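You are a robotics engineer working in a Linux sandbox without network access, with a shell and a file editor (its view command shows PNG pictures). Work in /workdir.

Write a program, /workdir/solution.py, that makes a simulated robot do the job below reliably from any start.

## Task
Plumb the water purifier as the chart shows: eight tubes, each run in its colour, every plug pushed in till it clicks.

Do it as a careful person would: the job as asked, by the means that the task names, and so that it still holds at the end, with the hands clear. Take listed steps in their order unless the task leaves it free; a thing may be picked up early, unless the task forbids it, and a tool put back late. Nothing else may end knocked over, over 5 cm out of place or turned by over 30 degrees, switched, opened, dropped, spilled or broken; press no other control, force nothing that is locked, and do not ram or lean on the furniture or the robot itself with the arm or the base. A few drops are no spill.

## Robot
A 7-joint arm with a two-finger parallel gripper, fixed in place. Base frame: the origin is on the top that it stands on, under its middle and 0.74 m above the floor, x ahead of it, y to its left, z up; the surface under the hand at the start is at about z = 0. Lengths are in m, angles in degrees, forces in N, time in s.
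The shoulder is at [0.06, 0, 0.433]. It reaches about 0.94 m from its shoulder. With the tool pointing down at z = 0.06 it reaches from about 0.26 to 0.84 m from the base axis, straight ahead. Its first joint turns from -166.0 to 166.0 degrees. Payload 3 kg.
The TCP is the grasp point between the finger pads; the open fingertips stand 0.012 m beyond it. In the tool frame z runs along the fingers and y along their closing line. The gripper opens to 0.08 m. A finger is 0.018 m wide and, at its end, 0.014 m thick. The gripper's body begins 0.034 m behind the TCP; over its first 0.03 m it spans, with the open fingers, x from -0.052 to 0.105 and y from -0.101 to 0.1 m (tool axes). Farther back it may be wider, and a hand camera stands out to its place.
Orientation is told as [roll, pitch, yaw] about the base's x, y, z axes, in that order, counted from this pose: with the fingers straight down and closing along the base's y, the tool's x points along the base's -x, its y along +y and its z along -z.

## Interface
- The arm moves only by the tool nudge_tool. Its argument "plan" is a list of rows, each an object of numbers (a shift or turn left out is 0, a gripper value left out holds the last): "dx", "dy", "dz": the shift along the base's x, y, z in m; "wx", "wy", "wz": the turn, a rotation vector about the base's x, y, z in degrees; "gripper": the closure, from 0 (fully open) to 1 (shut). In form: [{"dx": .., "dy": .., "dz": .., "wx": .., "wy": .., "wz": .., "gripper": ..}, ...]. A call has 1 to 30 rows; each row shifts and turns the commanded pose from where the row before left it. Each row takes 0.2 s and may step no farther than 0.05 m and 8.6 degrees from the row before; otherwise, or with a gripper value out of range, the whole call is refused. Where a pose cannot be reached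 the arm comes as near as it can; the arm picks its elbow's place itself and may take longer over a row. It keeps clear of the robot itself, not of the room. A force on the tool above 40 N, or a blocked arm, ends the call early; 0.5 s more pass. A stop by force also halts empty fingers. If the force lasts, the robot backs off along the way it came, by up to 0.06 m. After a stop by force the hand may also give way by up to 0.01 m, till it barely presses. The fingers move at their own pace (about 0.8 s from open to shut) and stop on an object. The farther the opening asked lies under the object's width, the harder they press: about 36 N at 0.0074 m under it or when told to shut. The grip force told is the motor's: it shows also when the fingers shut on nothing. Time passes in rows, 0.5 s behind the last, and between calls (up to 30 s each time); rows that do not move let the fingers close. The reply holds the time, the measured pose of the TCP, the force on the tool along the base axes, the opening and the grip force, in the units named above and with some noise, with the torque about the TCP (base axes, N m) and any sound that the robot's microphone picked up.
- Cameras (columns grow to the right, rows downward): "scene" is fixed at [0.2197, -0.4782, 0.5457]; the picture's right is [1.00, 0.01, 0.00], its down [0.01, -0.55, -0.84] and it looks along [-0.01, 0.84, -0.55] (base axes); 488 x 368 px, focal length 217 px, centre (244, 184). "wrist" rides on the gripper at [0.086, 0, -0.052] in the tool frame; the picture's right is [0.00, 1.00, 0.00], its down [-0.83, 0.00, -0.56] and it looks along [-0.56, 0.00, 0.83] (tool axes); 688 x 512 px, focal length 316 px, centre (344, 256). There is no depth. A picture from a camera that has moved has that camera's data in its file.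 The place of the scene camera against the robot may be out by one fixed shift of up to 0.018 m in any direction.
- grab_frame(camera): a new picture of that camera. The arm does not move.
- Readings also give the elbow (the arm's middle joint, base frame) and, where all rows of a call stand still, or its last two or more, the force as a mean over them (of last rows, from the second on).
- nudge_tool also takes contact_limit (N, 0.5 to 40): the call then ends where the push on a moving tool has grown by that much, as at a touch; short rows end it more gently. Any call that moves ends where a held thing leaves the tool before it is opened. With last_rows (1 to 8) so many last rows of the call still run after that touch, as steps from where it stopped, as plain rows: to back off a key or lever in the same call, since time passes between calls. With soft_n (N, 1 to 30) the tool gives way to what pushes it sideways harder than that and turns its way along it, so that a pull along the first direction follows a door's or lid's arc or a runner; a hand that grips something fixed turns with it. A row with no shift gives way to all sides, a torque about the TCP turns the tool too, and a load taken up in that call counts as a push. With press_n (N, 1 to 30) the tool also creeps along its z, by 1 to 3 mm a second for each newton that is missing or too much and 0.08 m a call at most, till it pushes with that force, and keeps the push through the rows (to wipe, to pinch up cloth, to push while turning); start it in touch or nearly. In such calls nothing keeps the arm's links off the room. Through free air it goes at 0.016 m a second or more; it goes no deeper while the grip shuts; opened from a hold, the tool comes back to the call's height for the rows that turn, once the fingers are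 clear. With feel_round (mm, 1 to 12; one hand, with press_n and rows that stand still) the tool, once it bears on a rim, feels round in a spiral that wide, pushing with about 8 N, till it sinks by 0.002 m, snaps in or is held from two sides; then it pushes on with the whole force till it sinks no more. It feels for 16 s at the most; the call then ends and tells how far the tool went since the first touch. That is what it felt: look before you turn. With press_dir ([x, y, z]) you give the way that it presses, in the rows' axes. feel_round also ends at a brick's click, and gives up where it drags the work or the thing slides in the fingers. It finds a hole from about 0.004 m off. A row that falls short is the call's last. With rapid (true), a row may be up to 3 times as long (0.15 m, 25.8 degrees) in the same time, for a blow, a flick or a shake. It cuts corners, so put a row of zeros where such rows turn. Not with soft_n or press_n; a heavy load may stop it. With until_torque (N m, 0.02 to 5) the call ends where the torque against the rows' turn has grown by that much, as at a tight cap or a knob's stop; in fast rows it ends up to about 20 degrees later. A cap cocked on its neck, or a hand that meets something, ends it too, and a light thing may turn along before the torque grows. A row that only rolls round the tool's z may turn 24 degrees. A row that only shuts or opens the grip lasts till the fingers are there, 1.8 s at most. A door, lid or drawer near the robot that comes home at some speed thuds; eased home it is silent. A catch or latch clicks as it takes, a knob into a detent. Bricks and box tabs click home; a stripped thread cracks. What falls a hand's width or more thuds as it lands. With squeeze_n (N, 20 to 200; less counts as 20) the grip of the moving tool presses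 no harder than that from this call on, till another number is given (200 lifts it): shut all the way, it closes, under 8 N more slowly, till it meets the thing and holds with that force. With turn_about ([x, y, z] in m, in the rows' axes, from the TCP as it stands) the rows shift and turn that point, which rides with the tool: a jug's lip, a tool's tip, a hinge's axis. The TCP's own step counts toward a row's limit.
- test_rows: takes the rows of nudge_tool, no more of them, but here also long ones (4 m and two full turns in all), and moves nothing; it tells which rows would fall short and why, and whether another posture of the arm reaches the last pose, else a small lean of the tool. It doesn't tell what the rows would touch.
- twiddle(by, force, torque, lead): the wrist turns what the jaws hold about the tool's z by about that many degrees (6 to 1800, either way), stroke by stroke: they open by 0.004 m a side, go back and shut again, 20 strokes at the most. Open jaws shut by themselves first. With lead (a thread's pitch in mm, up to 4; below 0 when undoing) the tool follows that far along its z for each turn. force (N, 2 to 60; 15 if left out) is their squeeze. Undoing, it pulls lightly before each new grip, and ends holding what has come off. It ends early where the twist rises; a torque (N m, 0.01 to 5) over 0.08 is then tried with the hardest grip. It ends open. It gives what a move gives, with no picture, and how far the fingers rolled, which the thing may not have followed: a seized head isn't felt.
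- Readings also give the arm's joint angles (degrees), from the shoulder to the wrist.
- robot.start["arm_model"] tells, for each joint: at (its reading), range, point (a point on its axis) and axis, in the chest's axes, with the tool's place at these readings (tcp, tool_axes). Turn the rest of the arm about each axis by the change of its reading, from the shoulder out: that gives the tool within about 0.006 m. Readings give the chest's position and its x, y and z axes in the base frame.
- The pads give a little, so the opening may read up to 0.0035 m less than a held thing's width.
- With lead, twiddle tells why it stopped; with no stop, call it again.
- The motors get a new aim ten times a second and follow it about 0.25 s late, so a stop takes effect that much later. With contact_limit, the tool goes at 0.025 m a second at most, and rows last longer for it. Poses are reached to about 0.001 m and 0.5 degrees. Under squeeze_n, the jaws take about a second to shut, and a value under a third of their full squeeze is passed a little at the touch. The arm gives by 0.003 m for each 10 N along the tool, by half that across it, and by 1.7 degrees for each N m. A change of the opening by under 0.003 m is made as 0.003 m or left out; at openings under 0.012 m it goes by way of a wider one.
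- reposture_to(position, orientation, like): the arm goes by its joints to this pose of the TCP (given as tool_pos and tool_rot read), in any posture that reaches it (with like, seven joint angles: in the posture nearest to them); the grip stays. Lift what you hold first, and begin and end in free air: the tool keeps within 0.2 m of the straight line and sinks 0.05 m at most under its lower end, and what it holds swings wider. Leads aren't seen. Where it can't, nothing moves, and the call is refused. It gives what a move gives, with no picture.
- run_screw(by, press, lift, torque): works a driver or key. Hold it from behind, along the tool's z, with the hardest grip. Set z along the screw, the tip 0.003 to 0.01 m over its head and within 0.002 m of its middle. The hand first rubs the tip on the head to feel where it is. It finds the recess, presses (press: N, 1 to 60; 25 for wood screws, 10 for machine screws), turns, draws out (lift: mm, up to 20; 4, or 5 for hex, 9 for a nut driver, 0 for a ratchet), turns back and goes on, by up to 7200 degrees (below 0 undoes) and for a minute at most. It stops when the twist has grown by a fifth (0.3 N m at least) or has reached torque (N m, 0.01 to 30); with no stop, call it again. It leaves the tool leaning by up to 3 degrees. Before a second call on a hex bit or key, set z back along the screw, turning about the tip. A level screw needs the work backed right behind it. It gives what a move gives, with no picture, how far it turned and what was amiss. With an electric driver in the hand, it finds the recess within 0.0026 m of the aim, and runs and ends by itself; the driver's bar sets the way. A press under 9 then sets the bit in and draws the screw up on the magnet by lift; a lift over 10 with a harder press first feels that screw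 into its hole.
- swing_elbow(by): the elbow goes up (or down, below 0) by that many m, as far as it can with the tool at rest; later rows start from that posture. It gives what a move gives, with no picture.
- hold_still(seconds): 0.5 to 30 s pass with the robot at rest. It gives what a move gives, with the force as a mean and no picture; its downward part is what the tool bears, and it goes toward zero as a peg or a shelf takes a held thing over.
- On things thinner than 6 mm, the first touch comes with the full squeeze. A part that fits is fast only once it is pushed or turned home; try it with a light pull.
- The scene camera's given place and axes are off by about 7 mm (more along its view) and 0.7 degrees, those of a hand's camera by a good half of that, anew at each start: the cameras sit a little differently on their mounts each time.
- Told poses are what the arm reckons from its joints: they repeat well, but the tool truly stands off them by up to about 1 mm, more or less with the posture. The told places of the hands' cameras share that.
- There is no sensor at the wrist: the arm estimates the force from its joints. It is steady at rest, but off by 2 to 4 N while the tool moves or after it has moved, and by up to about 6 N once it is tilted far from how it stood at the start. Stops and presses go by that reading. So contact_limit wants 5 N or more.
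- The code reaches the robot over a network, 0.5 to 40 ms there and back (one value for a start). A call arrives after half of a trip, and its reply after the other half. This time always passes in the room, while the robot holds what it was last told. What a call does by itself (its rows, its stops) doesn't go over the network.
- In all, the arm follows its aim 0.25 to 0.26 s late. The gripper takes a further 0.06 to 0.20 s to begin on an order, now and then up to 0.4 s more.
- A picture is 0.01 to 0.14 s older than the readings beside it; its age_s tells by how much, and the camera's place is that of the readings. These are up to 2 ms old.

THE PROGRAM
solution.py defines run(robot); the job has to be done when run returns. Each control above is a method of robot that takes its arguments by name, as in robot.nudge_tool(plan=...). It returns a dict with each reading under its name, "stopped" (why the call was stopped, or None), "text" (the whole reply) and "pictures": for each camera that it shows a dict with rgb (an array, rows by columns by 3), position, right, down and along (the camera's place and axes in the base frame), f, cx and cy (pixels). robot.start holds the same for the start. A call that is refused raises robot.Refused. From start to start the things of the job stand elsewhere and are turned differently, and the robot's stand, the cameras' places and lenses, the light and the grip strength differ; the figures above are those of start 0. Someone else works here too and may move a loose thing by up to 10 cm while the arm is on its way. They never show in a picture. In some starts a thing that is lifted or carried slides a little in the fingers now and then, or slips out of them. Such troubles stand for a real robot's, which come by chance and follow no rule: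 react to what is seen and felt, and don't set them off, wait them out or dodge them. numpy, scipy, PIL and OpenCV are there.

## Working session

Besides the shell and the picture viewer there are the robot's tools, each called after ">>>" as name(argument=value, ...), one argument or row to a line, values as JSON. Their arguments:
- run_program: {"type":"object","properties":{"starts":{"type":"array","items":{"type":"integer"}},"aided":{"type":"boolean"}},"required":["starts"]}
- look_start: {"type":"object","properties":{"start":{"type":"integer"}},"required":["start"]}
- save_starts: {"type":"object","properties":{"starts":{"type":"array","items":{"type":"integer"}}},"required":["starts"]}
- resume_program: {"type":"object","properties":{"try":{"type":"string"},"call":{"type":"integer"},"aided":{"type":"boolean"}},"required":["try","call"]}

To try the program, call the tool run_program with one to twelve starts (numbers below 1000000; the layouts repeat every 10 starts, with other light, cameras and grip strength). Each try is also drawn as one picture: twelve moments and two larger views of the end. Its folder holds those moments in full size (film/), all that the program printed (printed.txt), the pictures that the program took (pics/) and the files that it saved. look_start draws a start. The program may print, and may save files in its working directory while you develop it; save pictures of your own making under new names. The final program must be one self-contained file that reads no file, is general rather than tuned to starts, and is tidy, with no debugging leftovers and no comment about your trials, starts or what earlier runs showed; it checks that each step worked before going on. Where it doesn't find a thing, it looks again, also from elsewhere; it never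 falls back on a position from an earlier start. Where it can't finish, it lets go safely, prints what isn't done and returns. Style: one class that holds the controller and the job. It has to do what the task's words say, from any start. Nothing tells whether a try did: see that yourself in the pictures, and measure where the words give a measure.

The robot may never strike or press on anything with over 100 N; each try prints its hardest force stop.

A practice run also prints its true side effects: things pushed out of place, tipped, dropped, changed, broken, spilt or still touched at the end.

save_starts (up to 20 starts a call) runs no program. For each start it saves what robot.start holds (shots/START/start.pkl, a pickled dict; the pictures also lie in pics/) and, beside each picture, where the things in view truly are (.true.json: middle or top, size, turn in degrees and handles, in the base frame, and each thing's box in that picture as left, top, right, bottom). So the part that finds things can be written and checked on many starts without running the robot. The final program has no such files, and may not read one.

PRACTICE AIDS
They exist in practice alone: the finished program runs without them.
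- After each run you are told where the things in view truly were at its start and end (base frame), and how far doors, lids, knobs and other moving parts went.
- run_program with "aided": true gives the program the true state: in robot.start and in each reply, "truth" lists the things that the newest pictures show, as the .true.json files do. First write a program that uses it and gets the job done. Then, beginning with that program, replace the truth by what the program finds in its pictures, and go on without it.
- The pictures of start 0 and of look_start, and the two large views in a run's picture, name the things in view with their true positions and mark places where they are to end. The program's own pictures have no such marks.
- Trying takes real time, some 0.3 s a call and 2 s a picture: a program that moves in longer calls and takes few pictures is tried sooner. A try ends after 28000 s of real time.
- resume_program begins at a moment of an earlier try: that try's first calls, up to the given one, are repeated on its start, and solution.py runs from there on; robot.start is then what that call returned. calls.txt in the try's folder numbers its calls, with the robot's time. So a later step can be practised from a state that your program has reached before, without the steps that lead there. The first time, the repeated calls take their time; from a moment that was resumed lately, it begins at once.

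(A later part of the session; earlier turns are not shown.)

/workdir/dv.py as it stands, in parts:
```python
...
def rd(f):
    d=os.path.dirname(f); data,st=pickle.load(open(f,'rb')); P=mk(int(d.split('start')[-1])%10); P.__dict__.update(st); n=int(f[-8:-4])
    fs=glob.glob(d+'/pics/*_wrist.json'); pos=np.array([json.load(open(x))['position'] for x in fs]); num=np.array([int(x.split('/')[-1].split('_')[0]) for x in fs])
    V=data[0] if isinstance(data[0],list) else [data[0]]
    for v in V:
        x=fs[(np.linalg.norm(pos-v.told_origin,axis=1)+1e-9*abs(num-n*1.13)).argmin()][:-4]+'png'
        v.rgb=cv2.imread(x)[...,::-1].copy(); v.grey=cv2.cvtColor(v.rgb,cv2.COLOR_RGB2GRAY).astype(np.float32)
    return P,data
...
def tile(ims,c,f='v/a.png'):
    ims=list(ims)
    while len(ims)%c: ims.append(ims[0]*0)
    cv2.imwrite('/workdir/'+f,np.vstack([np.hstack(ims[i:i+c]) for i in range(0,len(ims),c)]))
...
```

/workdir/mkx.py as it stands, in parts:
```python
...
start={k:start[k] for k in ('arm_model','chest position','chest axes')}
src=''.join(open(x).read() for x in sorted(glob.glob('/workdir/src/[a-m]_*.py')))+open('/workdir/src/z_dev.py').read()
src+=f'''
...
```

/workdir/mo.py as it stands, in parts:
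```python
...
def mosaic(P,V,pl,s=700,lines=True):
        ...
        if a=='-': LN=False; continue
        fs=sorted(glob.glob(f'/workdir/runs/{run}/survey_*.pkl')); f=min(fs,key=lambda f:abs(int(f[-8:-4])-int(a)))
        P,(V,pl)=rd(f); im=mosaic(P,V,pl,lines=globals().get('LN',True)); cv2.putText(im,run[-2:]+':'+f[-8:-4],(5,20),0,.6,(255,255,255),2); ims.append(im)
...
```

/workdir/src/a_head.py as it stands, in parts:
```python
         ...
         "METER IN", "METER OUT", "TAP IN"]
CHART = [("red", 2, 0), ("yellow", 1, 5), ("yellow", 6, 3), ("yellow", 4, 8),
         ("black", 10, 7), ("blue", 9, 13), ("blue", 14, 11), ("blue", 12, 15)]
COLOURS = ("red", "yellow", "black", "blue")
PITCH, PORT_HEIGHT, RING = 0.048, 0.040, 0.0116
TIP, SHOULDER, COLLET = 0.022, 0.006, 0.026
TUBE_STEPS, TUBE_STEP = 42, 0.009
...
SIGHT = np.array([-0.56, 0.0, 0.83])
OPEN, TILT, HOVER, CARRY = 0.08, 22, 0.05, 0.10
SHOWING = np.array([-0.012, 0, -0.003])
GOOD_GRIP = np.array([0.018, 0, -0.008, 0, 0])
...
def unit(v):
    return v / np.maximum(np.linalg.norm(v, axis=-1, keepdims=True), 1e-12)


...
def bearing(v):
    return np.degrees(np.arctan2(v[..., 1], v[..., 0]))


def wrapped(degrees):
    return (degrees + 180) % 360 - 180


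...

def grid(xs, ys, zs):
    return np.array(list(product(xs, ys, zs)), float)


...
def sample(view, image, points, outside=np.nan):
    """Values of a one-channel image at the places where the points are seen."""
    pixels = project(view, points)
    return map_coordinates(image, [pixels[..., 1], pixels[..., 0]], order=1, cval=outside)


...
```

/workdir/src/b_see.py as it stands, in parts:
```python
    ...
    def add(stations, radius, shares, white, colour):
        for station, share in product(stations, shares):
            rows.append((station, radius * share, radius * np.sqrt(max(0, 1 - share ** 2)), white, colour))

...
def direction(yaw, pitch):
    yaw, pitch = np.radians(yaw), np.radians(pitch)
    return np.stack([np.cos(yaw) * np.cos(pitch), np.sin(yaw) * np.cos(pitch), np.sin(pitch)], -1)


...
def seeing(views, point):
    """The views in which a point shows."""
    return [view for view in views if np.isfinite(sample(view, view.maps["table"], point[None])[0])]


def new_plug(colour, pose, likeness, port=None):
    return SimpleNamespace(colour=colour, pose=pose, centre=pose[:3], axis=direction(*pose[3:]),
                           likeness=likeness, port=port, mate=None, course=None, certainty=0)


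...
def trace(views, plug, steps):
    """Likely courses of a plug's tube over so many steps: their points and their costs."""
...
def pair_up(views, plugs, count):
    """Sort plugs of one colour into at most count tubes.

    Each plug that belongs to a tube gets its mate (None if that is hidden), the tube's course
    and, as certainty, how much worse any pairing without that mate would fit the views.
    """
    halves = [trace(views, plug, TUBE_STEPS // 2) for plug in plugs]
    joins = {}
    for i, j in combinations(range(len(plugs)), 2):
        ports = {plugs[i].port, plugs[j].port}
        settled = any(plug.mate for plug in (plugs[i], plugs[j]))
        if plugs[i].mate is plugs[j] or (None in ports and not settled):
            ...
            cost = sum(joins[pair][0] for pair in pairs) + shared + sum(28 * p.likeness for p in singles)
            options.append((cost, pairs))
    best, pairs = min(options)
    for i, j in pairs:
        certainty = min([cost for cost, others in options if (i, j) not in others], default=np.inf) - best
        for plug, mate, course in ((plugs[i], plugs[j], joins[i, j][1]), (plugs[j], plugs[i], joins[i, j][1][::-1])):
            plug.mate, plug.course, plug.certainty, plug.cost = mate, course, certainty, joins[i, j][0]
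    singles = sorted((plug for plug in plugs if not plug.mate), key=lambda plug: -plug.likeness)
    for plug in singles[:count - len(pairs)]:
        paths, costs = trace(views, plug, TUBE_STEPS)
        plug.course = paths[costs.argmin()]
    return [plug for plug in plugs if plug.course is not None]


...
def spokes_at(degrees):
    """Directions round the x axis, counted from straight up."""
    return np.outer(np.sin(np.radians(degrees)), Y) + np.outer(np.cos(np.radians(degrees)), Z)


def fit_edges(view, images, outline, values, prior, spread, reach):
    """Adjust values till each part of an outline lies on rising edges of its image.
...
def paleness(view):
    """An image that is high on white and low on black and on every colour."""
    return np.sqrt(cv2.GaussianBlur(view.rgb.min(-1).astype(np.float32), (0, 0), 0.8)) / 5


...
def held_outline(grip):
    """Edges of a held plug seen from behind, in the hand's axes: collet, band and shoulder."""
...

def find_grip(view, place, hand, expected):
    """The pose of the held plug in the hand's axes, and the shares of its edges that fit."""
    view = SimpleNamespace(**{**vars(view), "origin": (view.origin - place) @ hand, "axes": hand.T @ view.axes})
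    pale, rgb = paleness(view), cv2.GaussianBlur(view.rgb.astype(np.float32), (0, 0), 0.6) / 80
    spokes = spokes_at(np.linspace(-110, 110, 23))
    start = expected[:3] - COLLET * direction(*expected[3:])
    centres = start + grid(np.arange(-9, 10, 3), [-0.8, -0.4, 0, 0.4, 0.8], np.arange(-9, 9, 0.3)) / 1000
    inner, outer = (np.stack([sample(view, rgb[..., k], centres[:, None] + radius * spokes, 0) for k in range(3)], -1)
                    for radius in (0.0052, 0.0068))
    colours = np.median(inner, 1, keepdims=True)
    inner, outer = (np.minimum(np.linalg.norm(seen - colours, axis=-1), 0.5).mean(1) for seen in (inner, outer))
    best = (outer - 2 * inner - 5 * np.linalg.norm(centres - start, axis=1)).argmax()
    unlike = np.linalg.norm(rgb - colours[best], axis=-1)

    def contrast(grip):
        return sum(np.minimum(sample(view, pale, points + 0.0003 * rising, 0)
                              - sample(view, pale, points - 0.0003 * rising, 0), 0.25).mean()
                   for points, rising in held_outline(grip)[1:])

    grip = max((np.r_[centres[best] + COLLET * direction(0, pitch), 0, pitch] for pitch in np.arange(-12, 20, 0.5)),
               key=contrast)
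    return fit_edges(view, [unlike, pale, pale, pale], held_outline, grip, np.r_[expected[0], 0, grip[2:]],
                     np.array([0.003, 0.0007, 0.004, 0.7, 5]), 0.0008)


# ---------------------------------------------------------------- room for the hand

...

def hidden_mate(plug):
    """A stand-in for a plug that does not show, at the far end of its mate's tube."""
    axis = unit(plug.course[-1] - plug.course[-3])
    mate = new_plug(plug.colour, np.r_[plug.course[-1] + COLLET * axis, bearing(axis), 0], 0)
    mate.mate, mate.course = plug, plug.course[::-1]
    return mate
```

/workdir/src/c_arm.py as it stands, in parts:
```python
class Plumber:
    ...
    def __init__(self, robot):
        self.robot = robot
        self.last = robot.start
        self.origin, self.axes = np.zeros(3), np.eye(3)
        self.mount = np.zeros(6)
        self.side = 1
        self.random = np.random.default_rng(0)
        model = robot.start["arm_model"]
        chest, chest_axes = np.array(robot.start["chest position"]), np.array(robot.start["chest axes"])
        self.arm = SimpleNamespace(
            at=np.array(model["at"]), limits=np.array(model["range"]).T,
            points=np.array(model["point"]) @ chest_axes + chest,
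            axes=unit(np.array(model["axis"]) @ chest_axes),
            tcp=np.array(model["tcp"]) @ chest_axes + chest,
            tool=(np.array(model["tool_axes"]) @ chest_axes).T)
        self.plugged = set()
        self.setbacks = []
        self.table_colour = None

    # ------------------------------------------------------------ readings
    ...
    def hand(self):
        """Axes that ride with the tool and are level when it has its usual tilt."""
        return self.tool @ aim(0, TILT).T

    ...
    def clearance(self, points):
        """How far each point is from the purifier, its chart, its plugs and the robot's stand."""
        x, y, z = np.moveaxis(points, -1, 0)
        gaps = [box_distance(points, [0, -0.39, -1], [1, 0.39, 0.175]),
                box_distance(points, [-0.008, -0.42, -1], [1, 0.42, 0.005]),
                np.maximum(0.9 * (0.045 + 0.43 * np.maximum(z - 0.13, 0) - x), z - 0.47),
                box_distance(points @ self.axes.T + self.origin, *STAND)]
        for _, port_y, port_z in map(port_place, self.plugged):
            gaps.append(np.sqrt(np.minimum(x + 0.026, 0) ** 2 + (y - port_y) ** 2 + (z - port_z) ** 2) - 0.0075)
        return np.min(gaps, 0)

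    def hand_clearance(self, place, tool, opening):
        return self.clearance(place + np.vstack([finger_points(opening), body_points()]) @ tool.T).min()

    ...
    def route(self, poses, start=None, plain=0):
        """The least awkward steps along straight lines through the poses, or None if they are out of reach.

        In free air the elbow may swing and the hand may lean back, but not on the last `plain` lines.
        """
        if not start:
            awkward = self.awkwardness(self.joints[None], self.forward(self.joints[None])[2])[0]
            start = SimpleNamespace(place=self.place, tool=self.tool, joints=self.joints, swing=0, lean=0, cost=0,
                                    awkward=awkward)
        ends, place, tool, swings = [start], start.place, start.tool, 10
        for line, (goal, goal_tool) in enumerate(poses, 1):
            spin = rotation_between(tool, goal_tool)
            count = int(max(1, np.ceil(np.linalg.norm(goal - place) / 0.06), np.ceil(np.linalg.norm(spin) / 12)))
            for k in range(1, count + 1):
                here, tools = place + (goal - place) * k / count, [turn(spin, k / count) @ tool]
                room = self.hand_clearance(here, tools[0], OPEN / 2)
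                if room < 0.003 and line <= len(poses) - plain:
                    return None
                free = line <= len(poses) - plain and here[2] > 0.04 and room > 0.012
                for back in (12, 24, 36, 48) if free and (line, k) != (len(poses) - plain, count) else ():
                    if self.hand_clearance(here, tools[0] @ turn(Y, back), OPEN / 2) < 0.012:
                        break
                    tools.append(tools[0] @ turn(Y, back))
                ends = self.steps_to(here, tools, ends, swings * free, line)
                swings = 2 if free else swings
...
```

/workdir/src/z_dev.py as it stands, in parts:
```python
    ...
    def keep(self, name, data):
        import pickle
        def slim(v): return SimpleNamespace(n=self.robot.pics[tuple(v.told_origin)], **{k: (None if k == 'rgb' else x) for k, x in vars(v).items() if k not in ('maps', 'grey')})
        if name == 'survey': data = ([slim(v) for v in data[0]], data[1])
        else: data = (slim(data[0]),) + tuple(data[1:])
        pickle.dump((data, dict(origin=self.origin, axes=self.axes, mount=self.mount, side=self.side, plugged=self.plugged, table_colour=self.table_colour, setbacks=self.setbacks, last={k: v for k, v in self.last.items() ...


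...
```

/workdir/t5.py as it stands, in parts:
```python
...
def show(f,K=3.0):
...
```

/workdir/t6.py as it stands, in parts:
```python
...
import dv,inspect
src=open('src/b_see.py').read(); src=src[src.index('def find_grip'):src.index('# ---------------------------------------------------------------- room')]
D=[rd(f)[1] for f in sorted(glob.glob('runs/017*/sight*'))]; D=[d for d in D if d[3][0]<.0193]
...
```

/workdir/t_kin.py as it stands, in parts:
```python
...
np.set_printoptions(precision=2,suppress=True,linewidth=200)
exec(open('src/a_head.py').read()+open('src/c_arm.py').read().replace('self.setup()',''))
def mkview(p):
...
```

>>> resume_program(
  try="023_start33",
  call=233,
  aided=true,
)

```text
start 33: the program ran to its end; ended at 559 s after 208 calls; force stops 0; side effects: none; picture: runs/028_start33/film.png
truly, at the start (base frame, m): red tube middle [0.419, 0.211, 0.004]; stem plug middle [0.527, 0.153, 0.008], turned -129.0 degrees; stem plug middle [0.497, 0.116, 0.008], turned -129.0 degrees; yellow tube middle [0.567, 0.271, 0.009]; stem plug middle [0.688, 0.269, 0.007], turned -97.0 degrees; stem plug middle [0.686, 0.254, 0.008], turned -90.0 degrees; yellow tube middle [0.409, 0.114, 0.004]; stem plug middle [0.507, 0.041, 0.008], turned -138.0 degrees; stem plug middle [0.472, 0.009, 0.008], turned -138.0 degrees; yellow tube middle [0.272, -0.01, 0.004]; stem plug middle [0.362, -0.094, 0.008], turned -144.0 degrees; stem plug middle [0.323, -0.122, 0.008], turned -144.0 degrees; black tube middle [0.339, 0.034, 0.004]; stem plug middle [0.446, -0.025, 0.008], turned -130.0 degrees; stem plug middle [0.415, -0.062, 0.008], turned -130.0 degrees; blue tube middle [0.557, 0.287, 0.009]
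truly, at the end (base frame, m): red tube middle [0.696, 0.37, 0.004]; stem plug middle [0.798, 0.301, 0.008], turned -134.0 degrees; stem plug middle [0.77, 0.276, 0.008], turned -129.0 degrees; yellow tube middle [0.369, 0.279, 0.004]; stem plug middle [0.511, 0.237, 0.008], turned -86.0 degrees; yellow tube middle [0.409, 0.114, 0.004]; stem plug middle [0.507, 0.041, 0.008], turned -138.0 degrees; stem plug middle [0.472, 0.009, 0.008], turned -138.0 degrees; yellow tube middle [0.272, -0.01, 0.004]; stem plug middle [0.362, -0.094, 0.008], turned -144.0 degrees; stem plug middle [0.323, -0.122, 0.008], turned -144.0 degrees; black tube middle [0.339, 0.034, 0.004]; stem plug middle [0.446, -0.025, 0.008], turned -130.0 degrees; stem plug middle [0.415, -0.062, 0.008], turned -130.0 degrees; blue tube middle [0.708, 0.453, 0.005]; stem plug middle [0.772, 0.341, 0.008], turned 45.0 degrees
END 0 559.1 19
```

```bash
cd /workdir; grep -v "^relook\|^grasp\|^down" runs/028_start33/log.txt | tr -s ' '; ls runs/028_start33/*.pkl; python3 mo.py - 028_start33 0 290 350 500
```

```text
red [-0.097 0.286 0.008 6.061 0.97 ] [-0.141 0.427 0.011 37.787 14.494]
up [-0.08 0.29 0.1 ] mate [-0.059 0.285 0.091] rel [ 0.02 -0. -0.01] 0.0 90
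up [-0.08 0.28 0.2 ] mate [-0.147 0.406 0.013] rel [-0.07 0.12 -0.19] 76.0 63
up [-0.08 0.28 0.3 ] mate [-0.151 0.378 0.02 ] rel [-0.07 0.09 -0.28] 107.0 35
up [-0.08 0.29 0.36] mate [-0.162 0.343 0.044] rel [-0.08 0.06 -0.32] 122.0 20
up [-0.08 0.29 0.42] mate [-0.164 0.338 0.103] rel [-0.08 0.05 -0.32] 122.0 19
dn [-0.05 0.33 0.4 ] mate [-0.143 0.374 0.084] rel [-0.09 0.04 -0.32] 121.0 17
dn [-0.05 0.33 0.34] mate [-0.129 0.393 0.034] rel [-0.08 0.06 -0.31] 115.0 22
dn [-0.05 0.33 0.28] mate [-0.126 0.395 0.02 ] rel [-0.08 0.07 -0.26] 91.0 31
dn [-0.05 0.33 0.22] mate [-0.101 0.421 0.015] rel [-0.05 0.09 -0.2 ] 70.0 54
dn [-0.05 0.33 0.16] mate [-0.073 0.447 0.009] rel [-0.02 0.12 -0.15] 50.0 76
dn [-0.05 0.33 0.1 ] mate [-0.066 0.453 0.008] rel [-0.02 0.12 -0.09] 37.0 90
end [-0.07 0.24 0.02] mate [-0.049 0.24 0.011] rel [ 0.02 -0. -0.01] 0.0 90
red [-0.051 0.239 0.008 -4.332 -0.707] [-0.08 0.398 0.007 35.359 -0.14 ]
up [-0.08 0.39 0.1 ] mate [-0.062 0.252 0.008] rel [ 0.02 -0.14 -0.09] -27.0 90
up [-0.08 0.39 0.2 ] mate [-0.131 0.28 0.013] rel [-0.05 -0.11 -0.19] 291.0 63
up [-0.08 0.39 0.3 ] mate [-0.142 0.299 0.02 ] rel [-0.06 -0.09 -0.28] 257.0 36
up [-0.08 0.39 0.36] mate [-0.161 0.333 0.044] rel [-0.08 -0.06 -0.32] 239.0 20
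up [-0.08 0.39 0.42] mate [-0.163 0.336 0.103] rel [-0.08 -0.05 -0.32] 239.0 19
dn [-0.05 0.33 0.4 ] mate [-0.139 0.288 0.084] rel [-0.09 -0.04 -0.32] 240.0 17
dn [-0.05 0.33 0.34] mate [-0.127 0.268 0.033] rel [-0.08 -0.06 -0.31] 246.0 22
dn [-0.05 0.33 0.28] mate [-0.126 0.265 0.02 ] rel [-0.08 -0.07 -0.26] 270.0 31
dn [-0.05 0.33 0.22] mate [-0.099 0.241 0.015] rel [-0.05 -0.09 -0.21] 291.0 55
dn [-0.05 0.33 0.16] mate [-0.074 0.217 0.009] rel [-0.02 -0.11 -0.15] 311.0 76
dn [-0.05 0.33 0.1 ] mate [-0.064 0.209 0.008] rel [-0.01 -0.12 -0.09] -35.0 90
end [-0.07 0.43 0.02] mate [-0.079 0.273 0.008] rel [-0.01 -0.16 -0.01] -34.0 90
red [ -0.081 0.274 0.007 325.59 1.238] [-0.05 0.429 0.008 5.681 -0.564]
up [-0.08 0.29 0.1 ] mate [-0.061 0.42 0.008] rel [ 0.02 0.13 -0.09] 26.0 90
up [-0.08 0.28 0.2 ] mate [-0.134 0.396 0.013] rel [-0.05 0.11 -0.19] 69.0 63
up [-0.08 0.29 0.3 ] mate [-0.143 0.376 0.02 ] rel [-0.06 0.09 -0.28] 104.0 35
up [-0.08 0.29 0.36] mate [-0.163 0.341 0.046] rel [-0.08 0.06 -0.31] 121.0 20
up [-0.08 0.29 0.42] mate [-0.165 0.338 0.104] rel [-0.09 0.05 -0.32] 122.0 19
dn [-0.09 0.33 0.4 ] mate [-0.167 0.369 0.087] rel [-0.08 0.04 -0.31] 115.0 18
dn [-0.09 0.33 0.34] mate [-0.168 0.392 0.035] rel [-0.08 0.06 -0.3 ] 113.0 22
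dn [-0.09 0.33 0.28] mate [-0.17 0.393 0.02 ] rel [-0.08 0.06 -0.26] 93.0 31
dn [-0.09 0.36 0.22] mate [-0.131 0.434 0.016] rel [-0.04 0.07 -0.2 ] 59.0 53
dn [-0.09 0.4 0.16] mate [-0.083 0.459 0.009] rel [ 0.01 0.06 -0.15] 24.0 75
dn [-0.09 0.43 0.1 ] mate [-0.06 0.46 0.007] rel [ 0.03 0.03 -0.09] -5.0 90
end [-0.07 0.43 0.02] mate [-0.049 0.429 0.013] rel [ 0.02 -0. -0.01] 0.0 90
runs/028_start33/survey_0248.pkl
runs/028_start33/survey_0309.pkl
runs/028_start33/survey_0376.pkl
runs/028_start33/survey_0441.pkl
```

View /workdir/v/a.png

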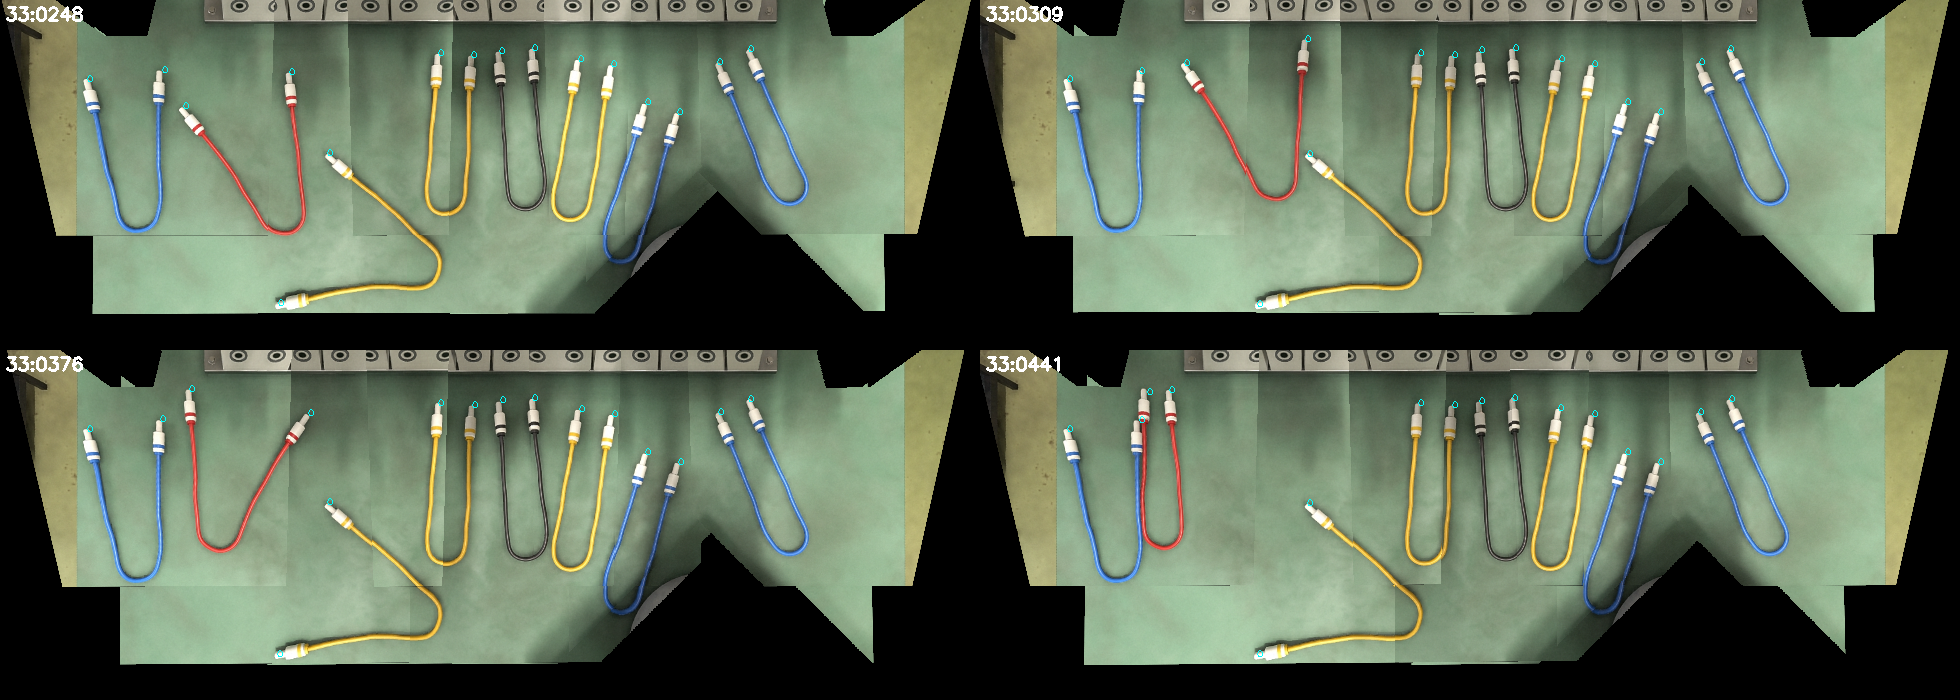

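```bash
cd /workdir; python3 lg.py '022_start33' 0:16; python3 lg.py '022_start55' 0:14;  python3 lg.py '022_start29' 0:10
```

```text
##### 022_start33
  59 blu>13 n16 c38 l1.0 @-0.108,0.206,7,335° g0.02/0/22 S(19.3,-9.1,0.4) e8.1 OK(1.2,16.9,-30.5)
 113 blu>9 n16 c38 l0.99 MOVE -0.109,0.020,11,73° st0.116 c2.02 to -0.13,-0.135 sp-93
 153 blu>9 n16 c38 l0.96 MOVE -0.096,-0.176,8,348° st0.116 c3.85 to -0.09,-0.15 sp12
 187 blu>9 n16 c42 l0.97 MOVE -0.094,-0.185,8,342° st0.143 c3.74 to -0.11,-0.15 sp-2
 222 blu>9 n15 c13 l0.99 MOVE -0.099,-0.219,8,335° st0.116 c2.88 to -0.11,-0.165 sp13 |T2 a move was stopped (the force on the to
 264 blu>9 n16 c9 l0.87 MOVE -0.078,-0.243,8,311° st0.089 c1.51 to -0.07,-0.18 sp49
 301 blu>9 n16 c26 l0.99 @-0.078,-0.191,8,345° g0.0/0/22 S(20.3,-8.4,0.) e7.7 OK(2.5,17.3,-30.8)
 349 blu>12 n16 c41 l0.99 @-0.081,-0.333,9,26° g0.0/0/22 |T the port is out of reach
 379 blu>15 n16 c42 l0.99 @-0.062,-0.378,8,23° g0.0/0/22 S(18.,-3.3,7.8) S(19.,-7.4,-0.2) S(18.,-3.8,7.6) e-0.2 e-0.3 e-0.4 e-0.4 e-0.3 S(18.5,-7.4,-0.3) S(19.,-13.7,-14.4) S(19.3,-7.3,-0.3) e7.8 no(-0.3,9.6,-8.7) OK(3.4,15.5,-25.5)
 464 blu>12 n16 c39 l0.97 @-0.023,-0.301,7,3° g0.27/0/22 |T the port is out of reach
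 494 blu>12 n16 c41 l0.97 @-0.023,-0.300,8,4° g0.31/0/22 |T the port is out of reach
 524 blu>12 n16 c40 l0.97 MOVE -0.023,-0.299,8,4° st0.044 c0.72 to -0.09,-0.15 sp-4
 560 blu>12 n16 c41 l1.0 @-0.078,-0.188,29,44° g0.0/0/21 S(17.4,-7.2,-1.) e8.0 OK(1.6,16.9,-28.4)
 605 red>0 n16 c22 l0.73 MOVE -0.132,0.101,13,343° st0.107 c1.68 to -0.11,0.195 sp17
 637 yel>1 n16 c40 l0.98 @-0.169,0.218,8,67° g1.43/10/22 S(16.2,-6.3,0.7) S(17.7,-8.2,-3.1) e8.0 OK(4.9,15.0,-27.)
 692 yel>5 n16 c40 l1.0 @-0.038,0.213,8,335° g0.16/10/22 S(19.9,-7.1,0.7) e3.4 e6.5 OK(0.4,17.2,-27.6)
steps 35 refused 0
##### 022_start55
  58 blu>13 n16 c41 l0.99 @-0.061,0.193,8,20° g0.0/0/22 S(20.1,-8.8,-0.7) e6.7 OK(3.2,17.1,-26.7)
 112 blu>9 n16 c38 l0.94 @-0.174,-0.102,19,81° g0.82/20/19 S(22.6,-5.4,6.2) S(23.6,-5.6,6.5) e6.8 no(-2.7,11.7,-9.8) OK(5.5,17.2,-22.2)
 180 yel>5 n16 c42 l1.0 @-0.073,0.308,8,13° g0.0/0/22 S(20.6,-8.9,-0.) e8.0 OK(2.7,18.0,-28.4)
 233 yel>1 n16 c39 l0.99 @-0.108,0.279,8,58° g0.0/0/22 S(18.5,-7.3,0.2) e7.4 OK(0.6,18.3,-29.)
 290 blu>12 n16 c26 l0.96 @-0.117,-0.347,9,351° g0.22/0/22 S(19.6,-10.5,0.5) e6.1 OK(2.1,17.8,-23.1)
 340 blu>15 n16 c36 l0.99 @-0.100,-0.392,8,312° g0.0/0/22 S(19.7,-8.,0.2) e8.4 OK(1.4,16.3,-23.5)
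 397 yel>4 n16 c21 l0.8 @-0.133,-0.096,8,347° g1.33/-20/22 S(23.4,-7.1,2.) S(24.2,-6.8,2.2) e8.3 OK(3.4,19.6,-25.)
 445 yel>8 n16 c21 l0.77 MOVE -0.129,-0.087,9,289° st0.071 c4.14 to -0.07,0.06 sp71
 487 yel>8 n16 c37 l0.94 @-0.034,0.011,8,330° g0.41/10/21 S(18.,-6.1,2.7) S(19.,-8.9,-4.1) S(19.5,-5.7,4.1) e0.9 e1.2 e0.8 e1.1 e0.7 S(18.9,-9.6,-4.3) S(19.,-9.3,-3.9) e7.9 OK(7.0,16.5,-32.9)
 577 blu>14 n16 c26 l0.9 @-0.090,-0.268,8,19° g1.6/30/22 S(19.5,-10.3,-0.1) e7.9 OK(2.7,15.9,-25.2)
 632 blu>11 n16 c32 l0.91 MOVE -0.056,-0.197,8,34° st0.134 c6.49 to -0.09,-0.165 sp-34 |T carrying was stopped (stopped in row 2: 
 670 blu>11 n16 c33 l0.91 MOVE -0.046,-0.195,8,31° st0.197 c3.92 to -0.09,-0.165 sp-31 |open again 14
 711 blu>14 n16 c31 l0.97 @-0.120,-0.287,10,333° g0.57/0/17 S(18.6,-1.,12.4) S(19.8,-5.9,2.1) S(19.6,-2.6,9.) e2.1 e2.0 e2.1 e1.9 e2.0 S(18.9,-2.9,8.6) S(19.6,-4.,5.7) S(18.4,2.3,18.7) e5.2 no(-20.9,-0.4,-0.1) no(6.3,25.3,-2.2) no(6.5,24.9,-1.6) |T the plug did not click
 817 blu>14 n16 c31 l0.97 @-0.023,-0.307,9,2° g0.0/0/21 |T the port is out of reach
steps 36 refused 122
##### 022_start29
  46 blu>13 n16 c41 l0.95 @-0.051,0.268,7,2° g0.0/0/22 S(20.6,-9.5,0.3) e6.7 OK(1.7,18.0,-28.2)
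  95 blu>9 n16 c34 l0.93 MOVE -0.150,0.070,8,86° st0.008 c3.3 to -0.11,-0.045 sp-106
 135 blu>9 n16 c41 l0.91 MOVE -0.023,-0.202,7,337° st0.116 c1.75 to -0.07,-0.345 sp23
 173 blu>9 n16 c41 l0.99 MOVE -0.189,-0.314,10,210° st0.134 c2.34 to -0.09,-0.375 sp150
 220 blu>9 n16 c42 l0.94 MOVE -0.079,-0.315,10,347° st0.08 c1.56 to -0.09,-0.375 sp13
 255 blu>9 n16 c7 l0.98 MOVE -0.081,-0.230,8,31° st0.179 c3.98 to -0.13,-0.39 sp-31 |T carrying was stopped (stopped in row 2: 
 297 blu>9 n15 c0 l0 MOVE -0.153,-0.262,3,-37° st0.044 c6.23 to -0.13,-0.39 sp37 |T something was under the hand
 325 blu>9 n15 c0 l0 |T no way was found to move the plug
 340 blu>9 n15 c0 l0 MOVE -0.152,-0.265,3,-39° st0.044 c6.97 to -0.09,-0.36 sp39 |T something was under the hand
 367 blu>9 n15 c0 l0.82 MOVE -0.147,-0.277,8,-4° st0.008 c5.11 to -0.09,-0.36 sp4 |T something was under the hand
steps 36 refused 18
```

```bash
cd /workdir; cat t5.py; ls runs/*/sight*.pkl | sed 's#/sight.*##' | uniq -c | tr '\n' ' '
```

```text
from dv import *
S=[1e3,1e3,1e3,1,1]
def show(f,K=3.0):
    P,(v,place,hand,grip,port)=rd(f)
    if grip[0]>.022: grip=GOOD_GRIP
    g,sh=find_grip(v,place,hand,grip); ps=port_shift(v,port)
    print(f.split("start")[1][:3],f[-7:-4],(g*S).round(1),((g-grip)*S).round(1),np.round(sh,1),(ps[0]*1e3).round(1),np.round(ps[1],1))
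    x0,y0,w=344-50,315,100
    im=v.rgb[y0:y0+100,x0:x0+w,::-1].astype(float); im=(im*min(2.5,230/np.percentile(im,97))).clip(0,255).astype(np.uint8)
    im=cv2.resize(im,None,fx=K,fy=K,interpolation=cv2.INTER_CUBIC)
    pts=np.concatenate(held_outline(g),1)[0]
    for u in (project(v,place+pts@hand.T)-[x0,y0]+.5)*K-.5: cv2.circle(im,tuple(u.round().astype(int).tolist()),1,(0,255,0),-1)
    im=np.ascontiguousarray(im[::-1,::-1]); cv2.putText(im,f'{f.split("start")[1][:3]}{f[-7:-4]}',(2,290),0,.45,(255,0,255),1); return im
if __name__=='__main__': tile([show(f) for f in sorted(glob.glob('runs/'+sys.argv[1]))[:18]],6)
      6 runs/017_start20       7 runs/017_start21       3 runs/017_start29       6 runs/018_start20       6 runs/018_start21       6 runs/018_start25       9 runs/022_start29       8 runs/022_start31      27 runs/022_start33      22 runs/022_start55 
```

```bash
cd /workdir; cat > t5b.py <<'E'
from t5 import *
fs=sorted(glob.glob('runs/022*/sight*.pkl')); bad=[]
for f in fs:
    P,(v,place,hand,grip,port)=rd(f); g,sh=find_grip(v,place,hand,GOOD_GRIP)
    if abs(g[4])>3.2: bad.append(f)
print(len(fs),len(bad))
tile([show(f) for f in bad[::2][:12]],6)
E
python3 t5b.py
```

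```text
66 27
29/ 823 [ 15.9  -0.6 -11.3   0.9  14.4] [-2.2 -0.6 -4.   0.9 11.6] [0.4 0.1 0.  0.4] [ 1.  -0.2 -0.2] [1.  0.6 0.3]
31/ 092 [18.9 -1.5 -8.8 -0.2 -5.6] [ 0.4 -0.6 -2.8 -1.2 -5.9] [0.9 0.3 0.8 0.9] [1.4 0.3 0.4] [1.  0.4 0.6]
31/ 097 [19.5 -1.4 -9.3 -0.1 -5.8] [ 1.   0.  -3.7 -0.2 -7.3] [0.9 0.7 0.8 0.8] [ 1.4 -0.1  0.3] [1.  0.4 0.7]
33/ 402 [18.   0.6 -3.8  0.5  7.6] [-1.   0.2  3.6  0.5  7.8] [0.9 0.4 0.2 1. ] [ 0.9  0.2 -0.4] [0.9 0.7]
33/ 013 [18.2  0.1 -1.2 -0.7 13.1] [ 0.5  0.1  8.4 -0.7 18.2] [0.9 0.  0.7 0.3] [ 0.3 -0.1 -0.3] [1.  0.6]
33/ 018 [18.9  0.4 -3.7 -0.1  8.5] [ 0.2  0.3 -4.5  0.3 -9.6] [0.9 0.1 0.  0.3] [-0.2  0.2 -0.4] [0.  0.3]
33/ 039 [19.5  0.3  0.7 -0.  18.1] [-0.1  0.   6.3  0.2 13.3] [1.  0.3 0.2 0. ] [ 0.5 -0.2 -0.3] [1.  0.6]
33/ 099 [23.4  0.5  1.5 -0.4 10.3] [ 5.9  0.5  8.  -0.4  6.4] [0.9 0.9 0.9 1. ] [ 0.1  0.2 -0.3] [0.5 0.6]
33/ 392 [19.6  0.7 -1.5 -0.1 15.5] [ 0.1  0.5  8.5  0.3 19.7] [0.5 0.4 0.4 0.1] [-0.3  0.3 -0.1] [1.  0.4 0.5]
55/ 143 [23.6  0.1 -5.6 -0.   6.5] [ 5.6  0.1  2.4 -0.   6.5] [0.9 1.  1.  1. ] [ 0.7  0.1 -0.1] [1.  0.5 0.6]
55/ 511 [19.5 -0.3 -5.7  0.1  4.1] [ 0.6 -0.1  3.3  0.1  8.2] [0.9 0.4 0.3 0.3] [ 0.   0.1 -0. ] [1.  0.8 0.5]
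55/ 733 [18.6 -0.5 -1.  -0.2 12.4] [ 0.6 -0.5  8.6 -0.2 20.3] [0.9 0.  0.9 0. ] [-0.4  0.  -0. ] [1.  0.6 0.7]
```

View /workdir/v/a.png

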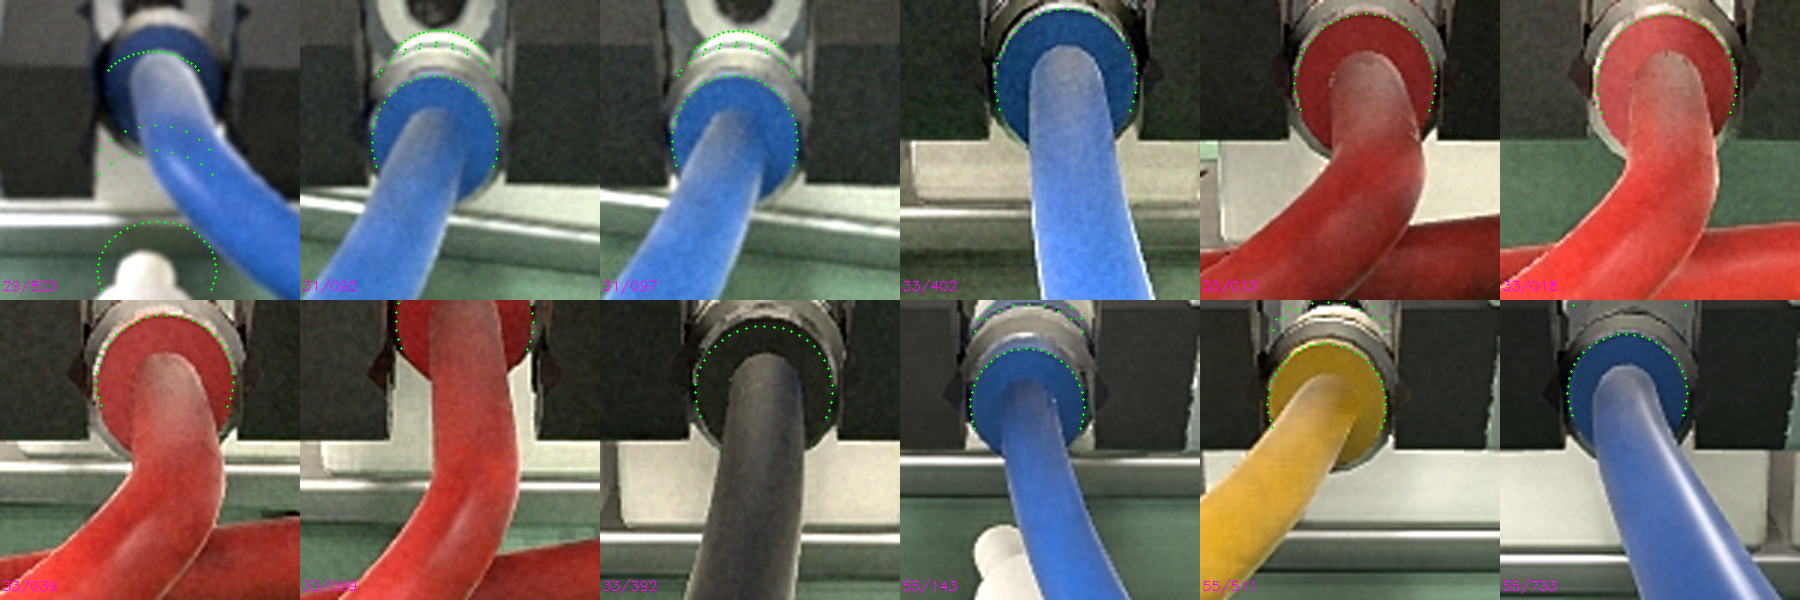

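```bash
cd /workdir; sed -i 's/x0,y0,w=344-50,315,100/x0,y0,w=344-50,365,100/; s/^    print(f.split.*$/    0/' t5.py; python3 t5b.py
```

```text
66 27
```

View /workdir/v/a.png

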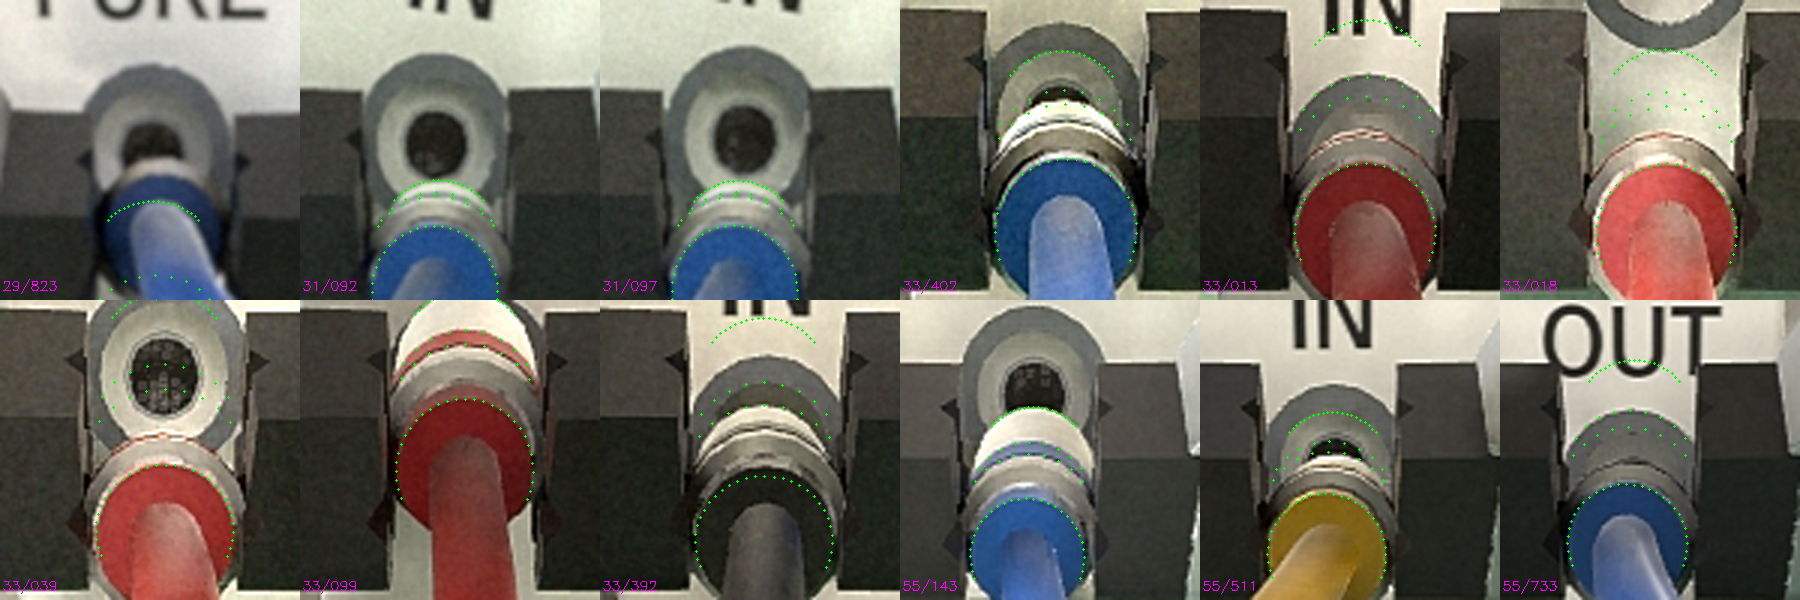

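```bash
cd /workdir; cp -r src old/src_$(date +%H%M); python3 - <<'E'
import re
def sub(f,a,b,n=1):
    s=open(f).read(); assert a in s,(f,a); open(f,'w').write(s.replace(a,b,n))
sub('src/a_head.py','''CHART = [("red", 2, 0), ("yellow", 1, 5), ("yellow", 6, 3), ("yellow", 4, 8),
         ("black", 10, 7), ("blue", 9, 13), ("blue", 14, 11), ("blue", 12, 15)]''',
'''# The chart's runs in the order of work, from right to left: colour, right port, left port.
CHART = [("blue", 15, 12), ("blue", 14, 11), ("blue", 13, 9), ("black", 10, 7),
         ("yellow", 8, 4), ("yellow", 6, 3), ("yellow", 5, 1), ("red", 2, 0)]''')
sub('src/a_head.py','OPEN, TILT, HOVER, CARRY = 0.08, 22, 0.05, 0.10','OPEN, TILT, HOVER, CARRY, HANG = 0.08, 22, 0.05, 0.10, 0.385')
sub('src/a_head.py','''def grid(xs''','''def port_y(index):
    return (7.5 - index) * PITCH


def grid(xs''')
sub('src/c_arm.py','''        for _, port_y, port_z in map(port_place, self.plugged):
            gaps.append(np.sqrt(np.minimum(x + 0.026, 0) ** 2 + (y - port_y) ** 2 + (z - port_z) ** 2) - 0.0075)''',
'''        for port in self.plugged:
            gaps.append(np.linalg.norm([np.minimum(x + COLLET, 0), y - port_y(port), z - PORT_HEIGHT], axis=0) - 0.0075)''')
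sub('src/c_arm.py','''        ends, place, tool, swings = [start], start.place, start.tool, 10
''','''        ends, place, tool, swings = [start], start.place, start.tool, 10
        first_room = min(0.003, self.hand_clearance(place, tool, OPEN / 2) - 0.002)
''')
sub('src/c_arm.py','if room < 0.003 and line <= len(poses) - plain:','if room < (first_room if line == 1 else 0.003) and line <= len(poses) - plain:')
sub('src/c_arm.py','        self.setbacks = []\n','        self.setbacks = []\n        self.steps_spent = dict.fromkeys(CHART, 0)\n')
s=open('src/b_see.py').read()
a=s.index('def find_grip('); b=s.index('# ---------------------------------------------------------------- room for the hand')
s=s[:a]+'''def find_grip(views, place, hand, expected):
    """The pose of the held plug in the hand's axes, and the shares of its edges that fit.

    The views are taken with the hand at several heights, so what changes between them is background.
    """
    view = views[-1]
    view = SimpleNamespace(**{**vars(view), "origin": (view.origin - place) @ hand, "axes": hand.T @ view.axes})
    pales = [paleness(each) for each in views]
    pale = 1.5 * np.min(pales, 0) - 0.5 * np.max(pales, 0)
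    rgb = cv2.GaussianBlur(np.mean([each.rgb for each in views], 0, np.float32), (0, 0), 0.6) / 80
    spokes = spokes_at(np.linspace(-110, 110, 23))
    start = expected[:3] - COLLET * direction(*expected[3:])
    centres = start + grid(np.arange(-9, 10, 3), [-0.8, -0.4, 0, 0.4, 0.8], np.arange(-9, 9, 0.3)) / 1000
    inner, outer = (np.stack([sample(view, rgb[..., k], centres[:, None] + radius * spokes, 0) for k in range(3)], -1)
                    for radius in (0.0052, 0.0068))
    colours = np.median(inner, 1, keepdims=True)
    inner, outer = (np.minimum(np.linalg.norm(seen - colours, axis=-1), 0.5).mean(1) for seen in (inner, outer))
    best = (outer - 2 * inner - 5 * np.linalg.norm(centres - start, axis=1)).argmax()
    unlike = np.linalg.norm(rgb - colours[best], axis=-1)

    def contrast(grip):
        *band, (rim, inward) = held_outline(grip)[1:]
        edges = sum(np.minimum(sample(view, pale, points + 0.0003 * rising, 0)
                               - sample(view, pale, points - 0.0003 * rising, 0), 0.25).mean()
                    for points, rising in band)
        beyond = [sample(view, pale, rim - gap * inward, 0) for gap in (0.0005, 0.001, 0.002, 0.003)]
        return edges + (sample(view, pale, rim + 0.0004 * inward, 0) - np.mean(beyond, 0)).mean()

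    grip = max((np.r_[centres[best] + COLLET * direction(0, pitch), 0, pitch] for pitch in np.arange(-12, 20, 0.5)),
               key=contrast)
    return fit_edges(view, [unlike, pale, pale, pale], held_outline, grip, np.r_[expected[0], 0, grip[2:]],
                     np.array([0.003, 0.0007, 0.004, 0.7, 5]), 0.0008)


'''+s[b:]
a=s.index('def hidden_mate(')
s=s[:a].rstrip()+'\n'
s=s.replace('''    for plug in singles[:count - len(pairs)]:
        paths, costs = trace(views, plug, TUBE_STEPS)
        plug.course = paths[costs.argmin()]
    return [plug for plug in plugs if plug.course is not None]
''','''    stand_ins = [hidden_mate(views, plug) for plug in singles[:count - len(pairs)]]
    return [plug for plug in plugs + stand_ins if plug.mate]


def hidden_mate(views, plug):
    """Give a plug whose mate does not show a stand-in for it, at the far end of its tube."""
    paths, costs = trace(views, plug, TUBE_STEPS)
    course = paths[costs.argmin()]
    axis = unit(course[-1] - course[-3])
    mate = new_plug(plug.colour, np.r_[course[-1] + COLLET * axis, bearing(axis), 0], 0)
    plug.mate, plug.course, mate.mate, mate.course = mate, course, plug, course[::-1]
    return mate


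def curl(plug):
    """1 if the tube bends round to the plug's left, -1 if to its right."""
    return -np.copysign(1, wrapped(np.diff(bearing(np.diff(plug.course[::2], axis=0)))).sum())


def centre_line(plug):
    """Points about a millimetre apart from tip to tip of a tube, and which of them lie in its plugs."""
    knots = np.vstack([plug.centre + TIP * plug.axis, plug.course, plug.mate.centre + TIP * plug.mate.axis])
    lengths = np.r_[0, np.cumsum(np.linalg.norm(np.diff(knots, axis=0), axis=1))]
    along = np.linspace(0, lengths[-1], 470)
    points = np.stack([np.interp(along, lengths, column) for column in knots.T], 1)
    return points, (along < lengths[1] + 0.004) | (along > lengths[-2] - 0.004)


def interruption(views, line, at):
    """How much the looks of a tube change about one point of its centre line."""
    points, in_plug = line
    if in_plug[at]:
        return 0.3
    points = points[(np.abs(np.arange(len(points)) - at) < 15) & ~in_plug]
    changes = []
    for view in sorted(seeing(views, points[0]), key=lambda view: np.linalg.norm(view.origin - points[0]))[:3]:
        seen = np.stack([sample(view, view.rgb[..., k].astype(np.float32), points, 0) for k in range(3)], 1)
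        seen = cv2.blur(np.log(seen + 30), (1, 3))
        changes.append(np.linalg.norm(seen - np.median(seen, 0), axis=1).max())
    return np.mean(changes) if changes else 0.3


def lies_on(views, plug, other):
    """Whether the plug's tube passes over the other's anywhere."""
    line, other_line = centre_line(plug), centre_line(other)
    apart = cdist(line[0][:, :2], other_line[0][:, :2]) - 0.003 * np.add.outer(line[1], other_line[1])
    while apart.min() < 0.002:
        at, other_at = np.unravel_index(apart.argmin(), apart.shape)
        higher = line[0][at, 2] - other_line[0][other_at, 2]
        if interruption(views, other_line, other_at) - interruption(views, line, at) + 10 * higher > 0:
            return True
        apart[max(at - 25, 0):at + 25, max(other_at - 25, 0):other_at + 25] = 1
    return False
''')
s=s.replace("Each plug that belongs to a tube gets its mate (None if that is hidden), the tube's course","Each plug that belongs to a tube gets its mate, the tube's course")
open('src/b_see.py','w').write(s)
sub('src/z_dev.py',"else: data = (slim(data[0]),) + tuple(data[1:])","else: data = ([slim(v) for v in data[0]],) + tuple(data[1:])")
E
cat > t12.py <<'E'
from dv import *
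from mo import mosaic
ims=[]
for run in sys.argv[1:]:
    f=sorted(glob.glob(f'/workdir/runs/{run}/survey_*.pkl'))[0]; P,(V,pl)=rd(f); im=mosaic(P,V,pl,s=1000,lines=False)[:400,200:1200].copy()
    T=sorted([p for p in pl if p.mate and curl(p)>0],key=lambda p:-p.centre[1])
    nm=lambda p:p.colour[:3]+str(T.index(p)) if 0 else p.colour[:3]+str([id(t) for t in T].index(id(p)))
    print(run,len(T),[f'{nm(a)}>{nm(b)}' for a in T for b in T if a is not b and lies_on(V,a,b)])
    for p in T: cv2.putText(im,nm(p)[3:],(int((.5-p.centre[1])*1000),int((.03-p.centre[0]-.03)*1000)),0,.6,(255,0,255),2)
    cv2.putText(im,run[-2:],(5,20),0,.6,(255,255,255),2); ims.append(im)
tile(ims,2)
E
python3 t12.py 022_start33 022_start55 022_start31 016_start20 016_start24 016_start28 015_start12 015_start16
```

```text
022_start33 8 ['yel0>blu1', 'blu1>yel0']
022_start55 8 ['blu1>red2', 'blu1>yel3', 'yel3>red2', 'bla4>yel5', 'yel5>bla4', 'blu6>blu7', 'blu7>blu6']
022_start31 8 ['yel0>blu1', 'bla4>yel5']Traceback (most recent call last):
  File "/workdir/t12.py", line 5, in <module>
    f=sorted(glob.glob(f'/workdir/runs/{run}/survey_*.pkl'))[0]; P,(V,pl)=rd(f); im=mosaic(P,V,pl,s=1000,lines=False)[:400,200:1200].copy()
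      ~~~~~~~~~~~~~~~~~~~~~~~~~~~~~~~~~~~~~~~~~~~~~~~~~~~~~~^^^
IndexError: list index out of range
```

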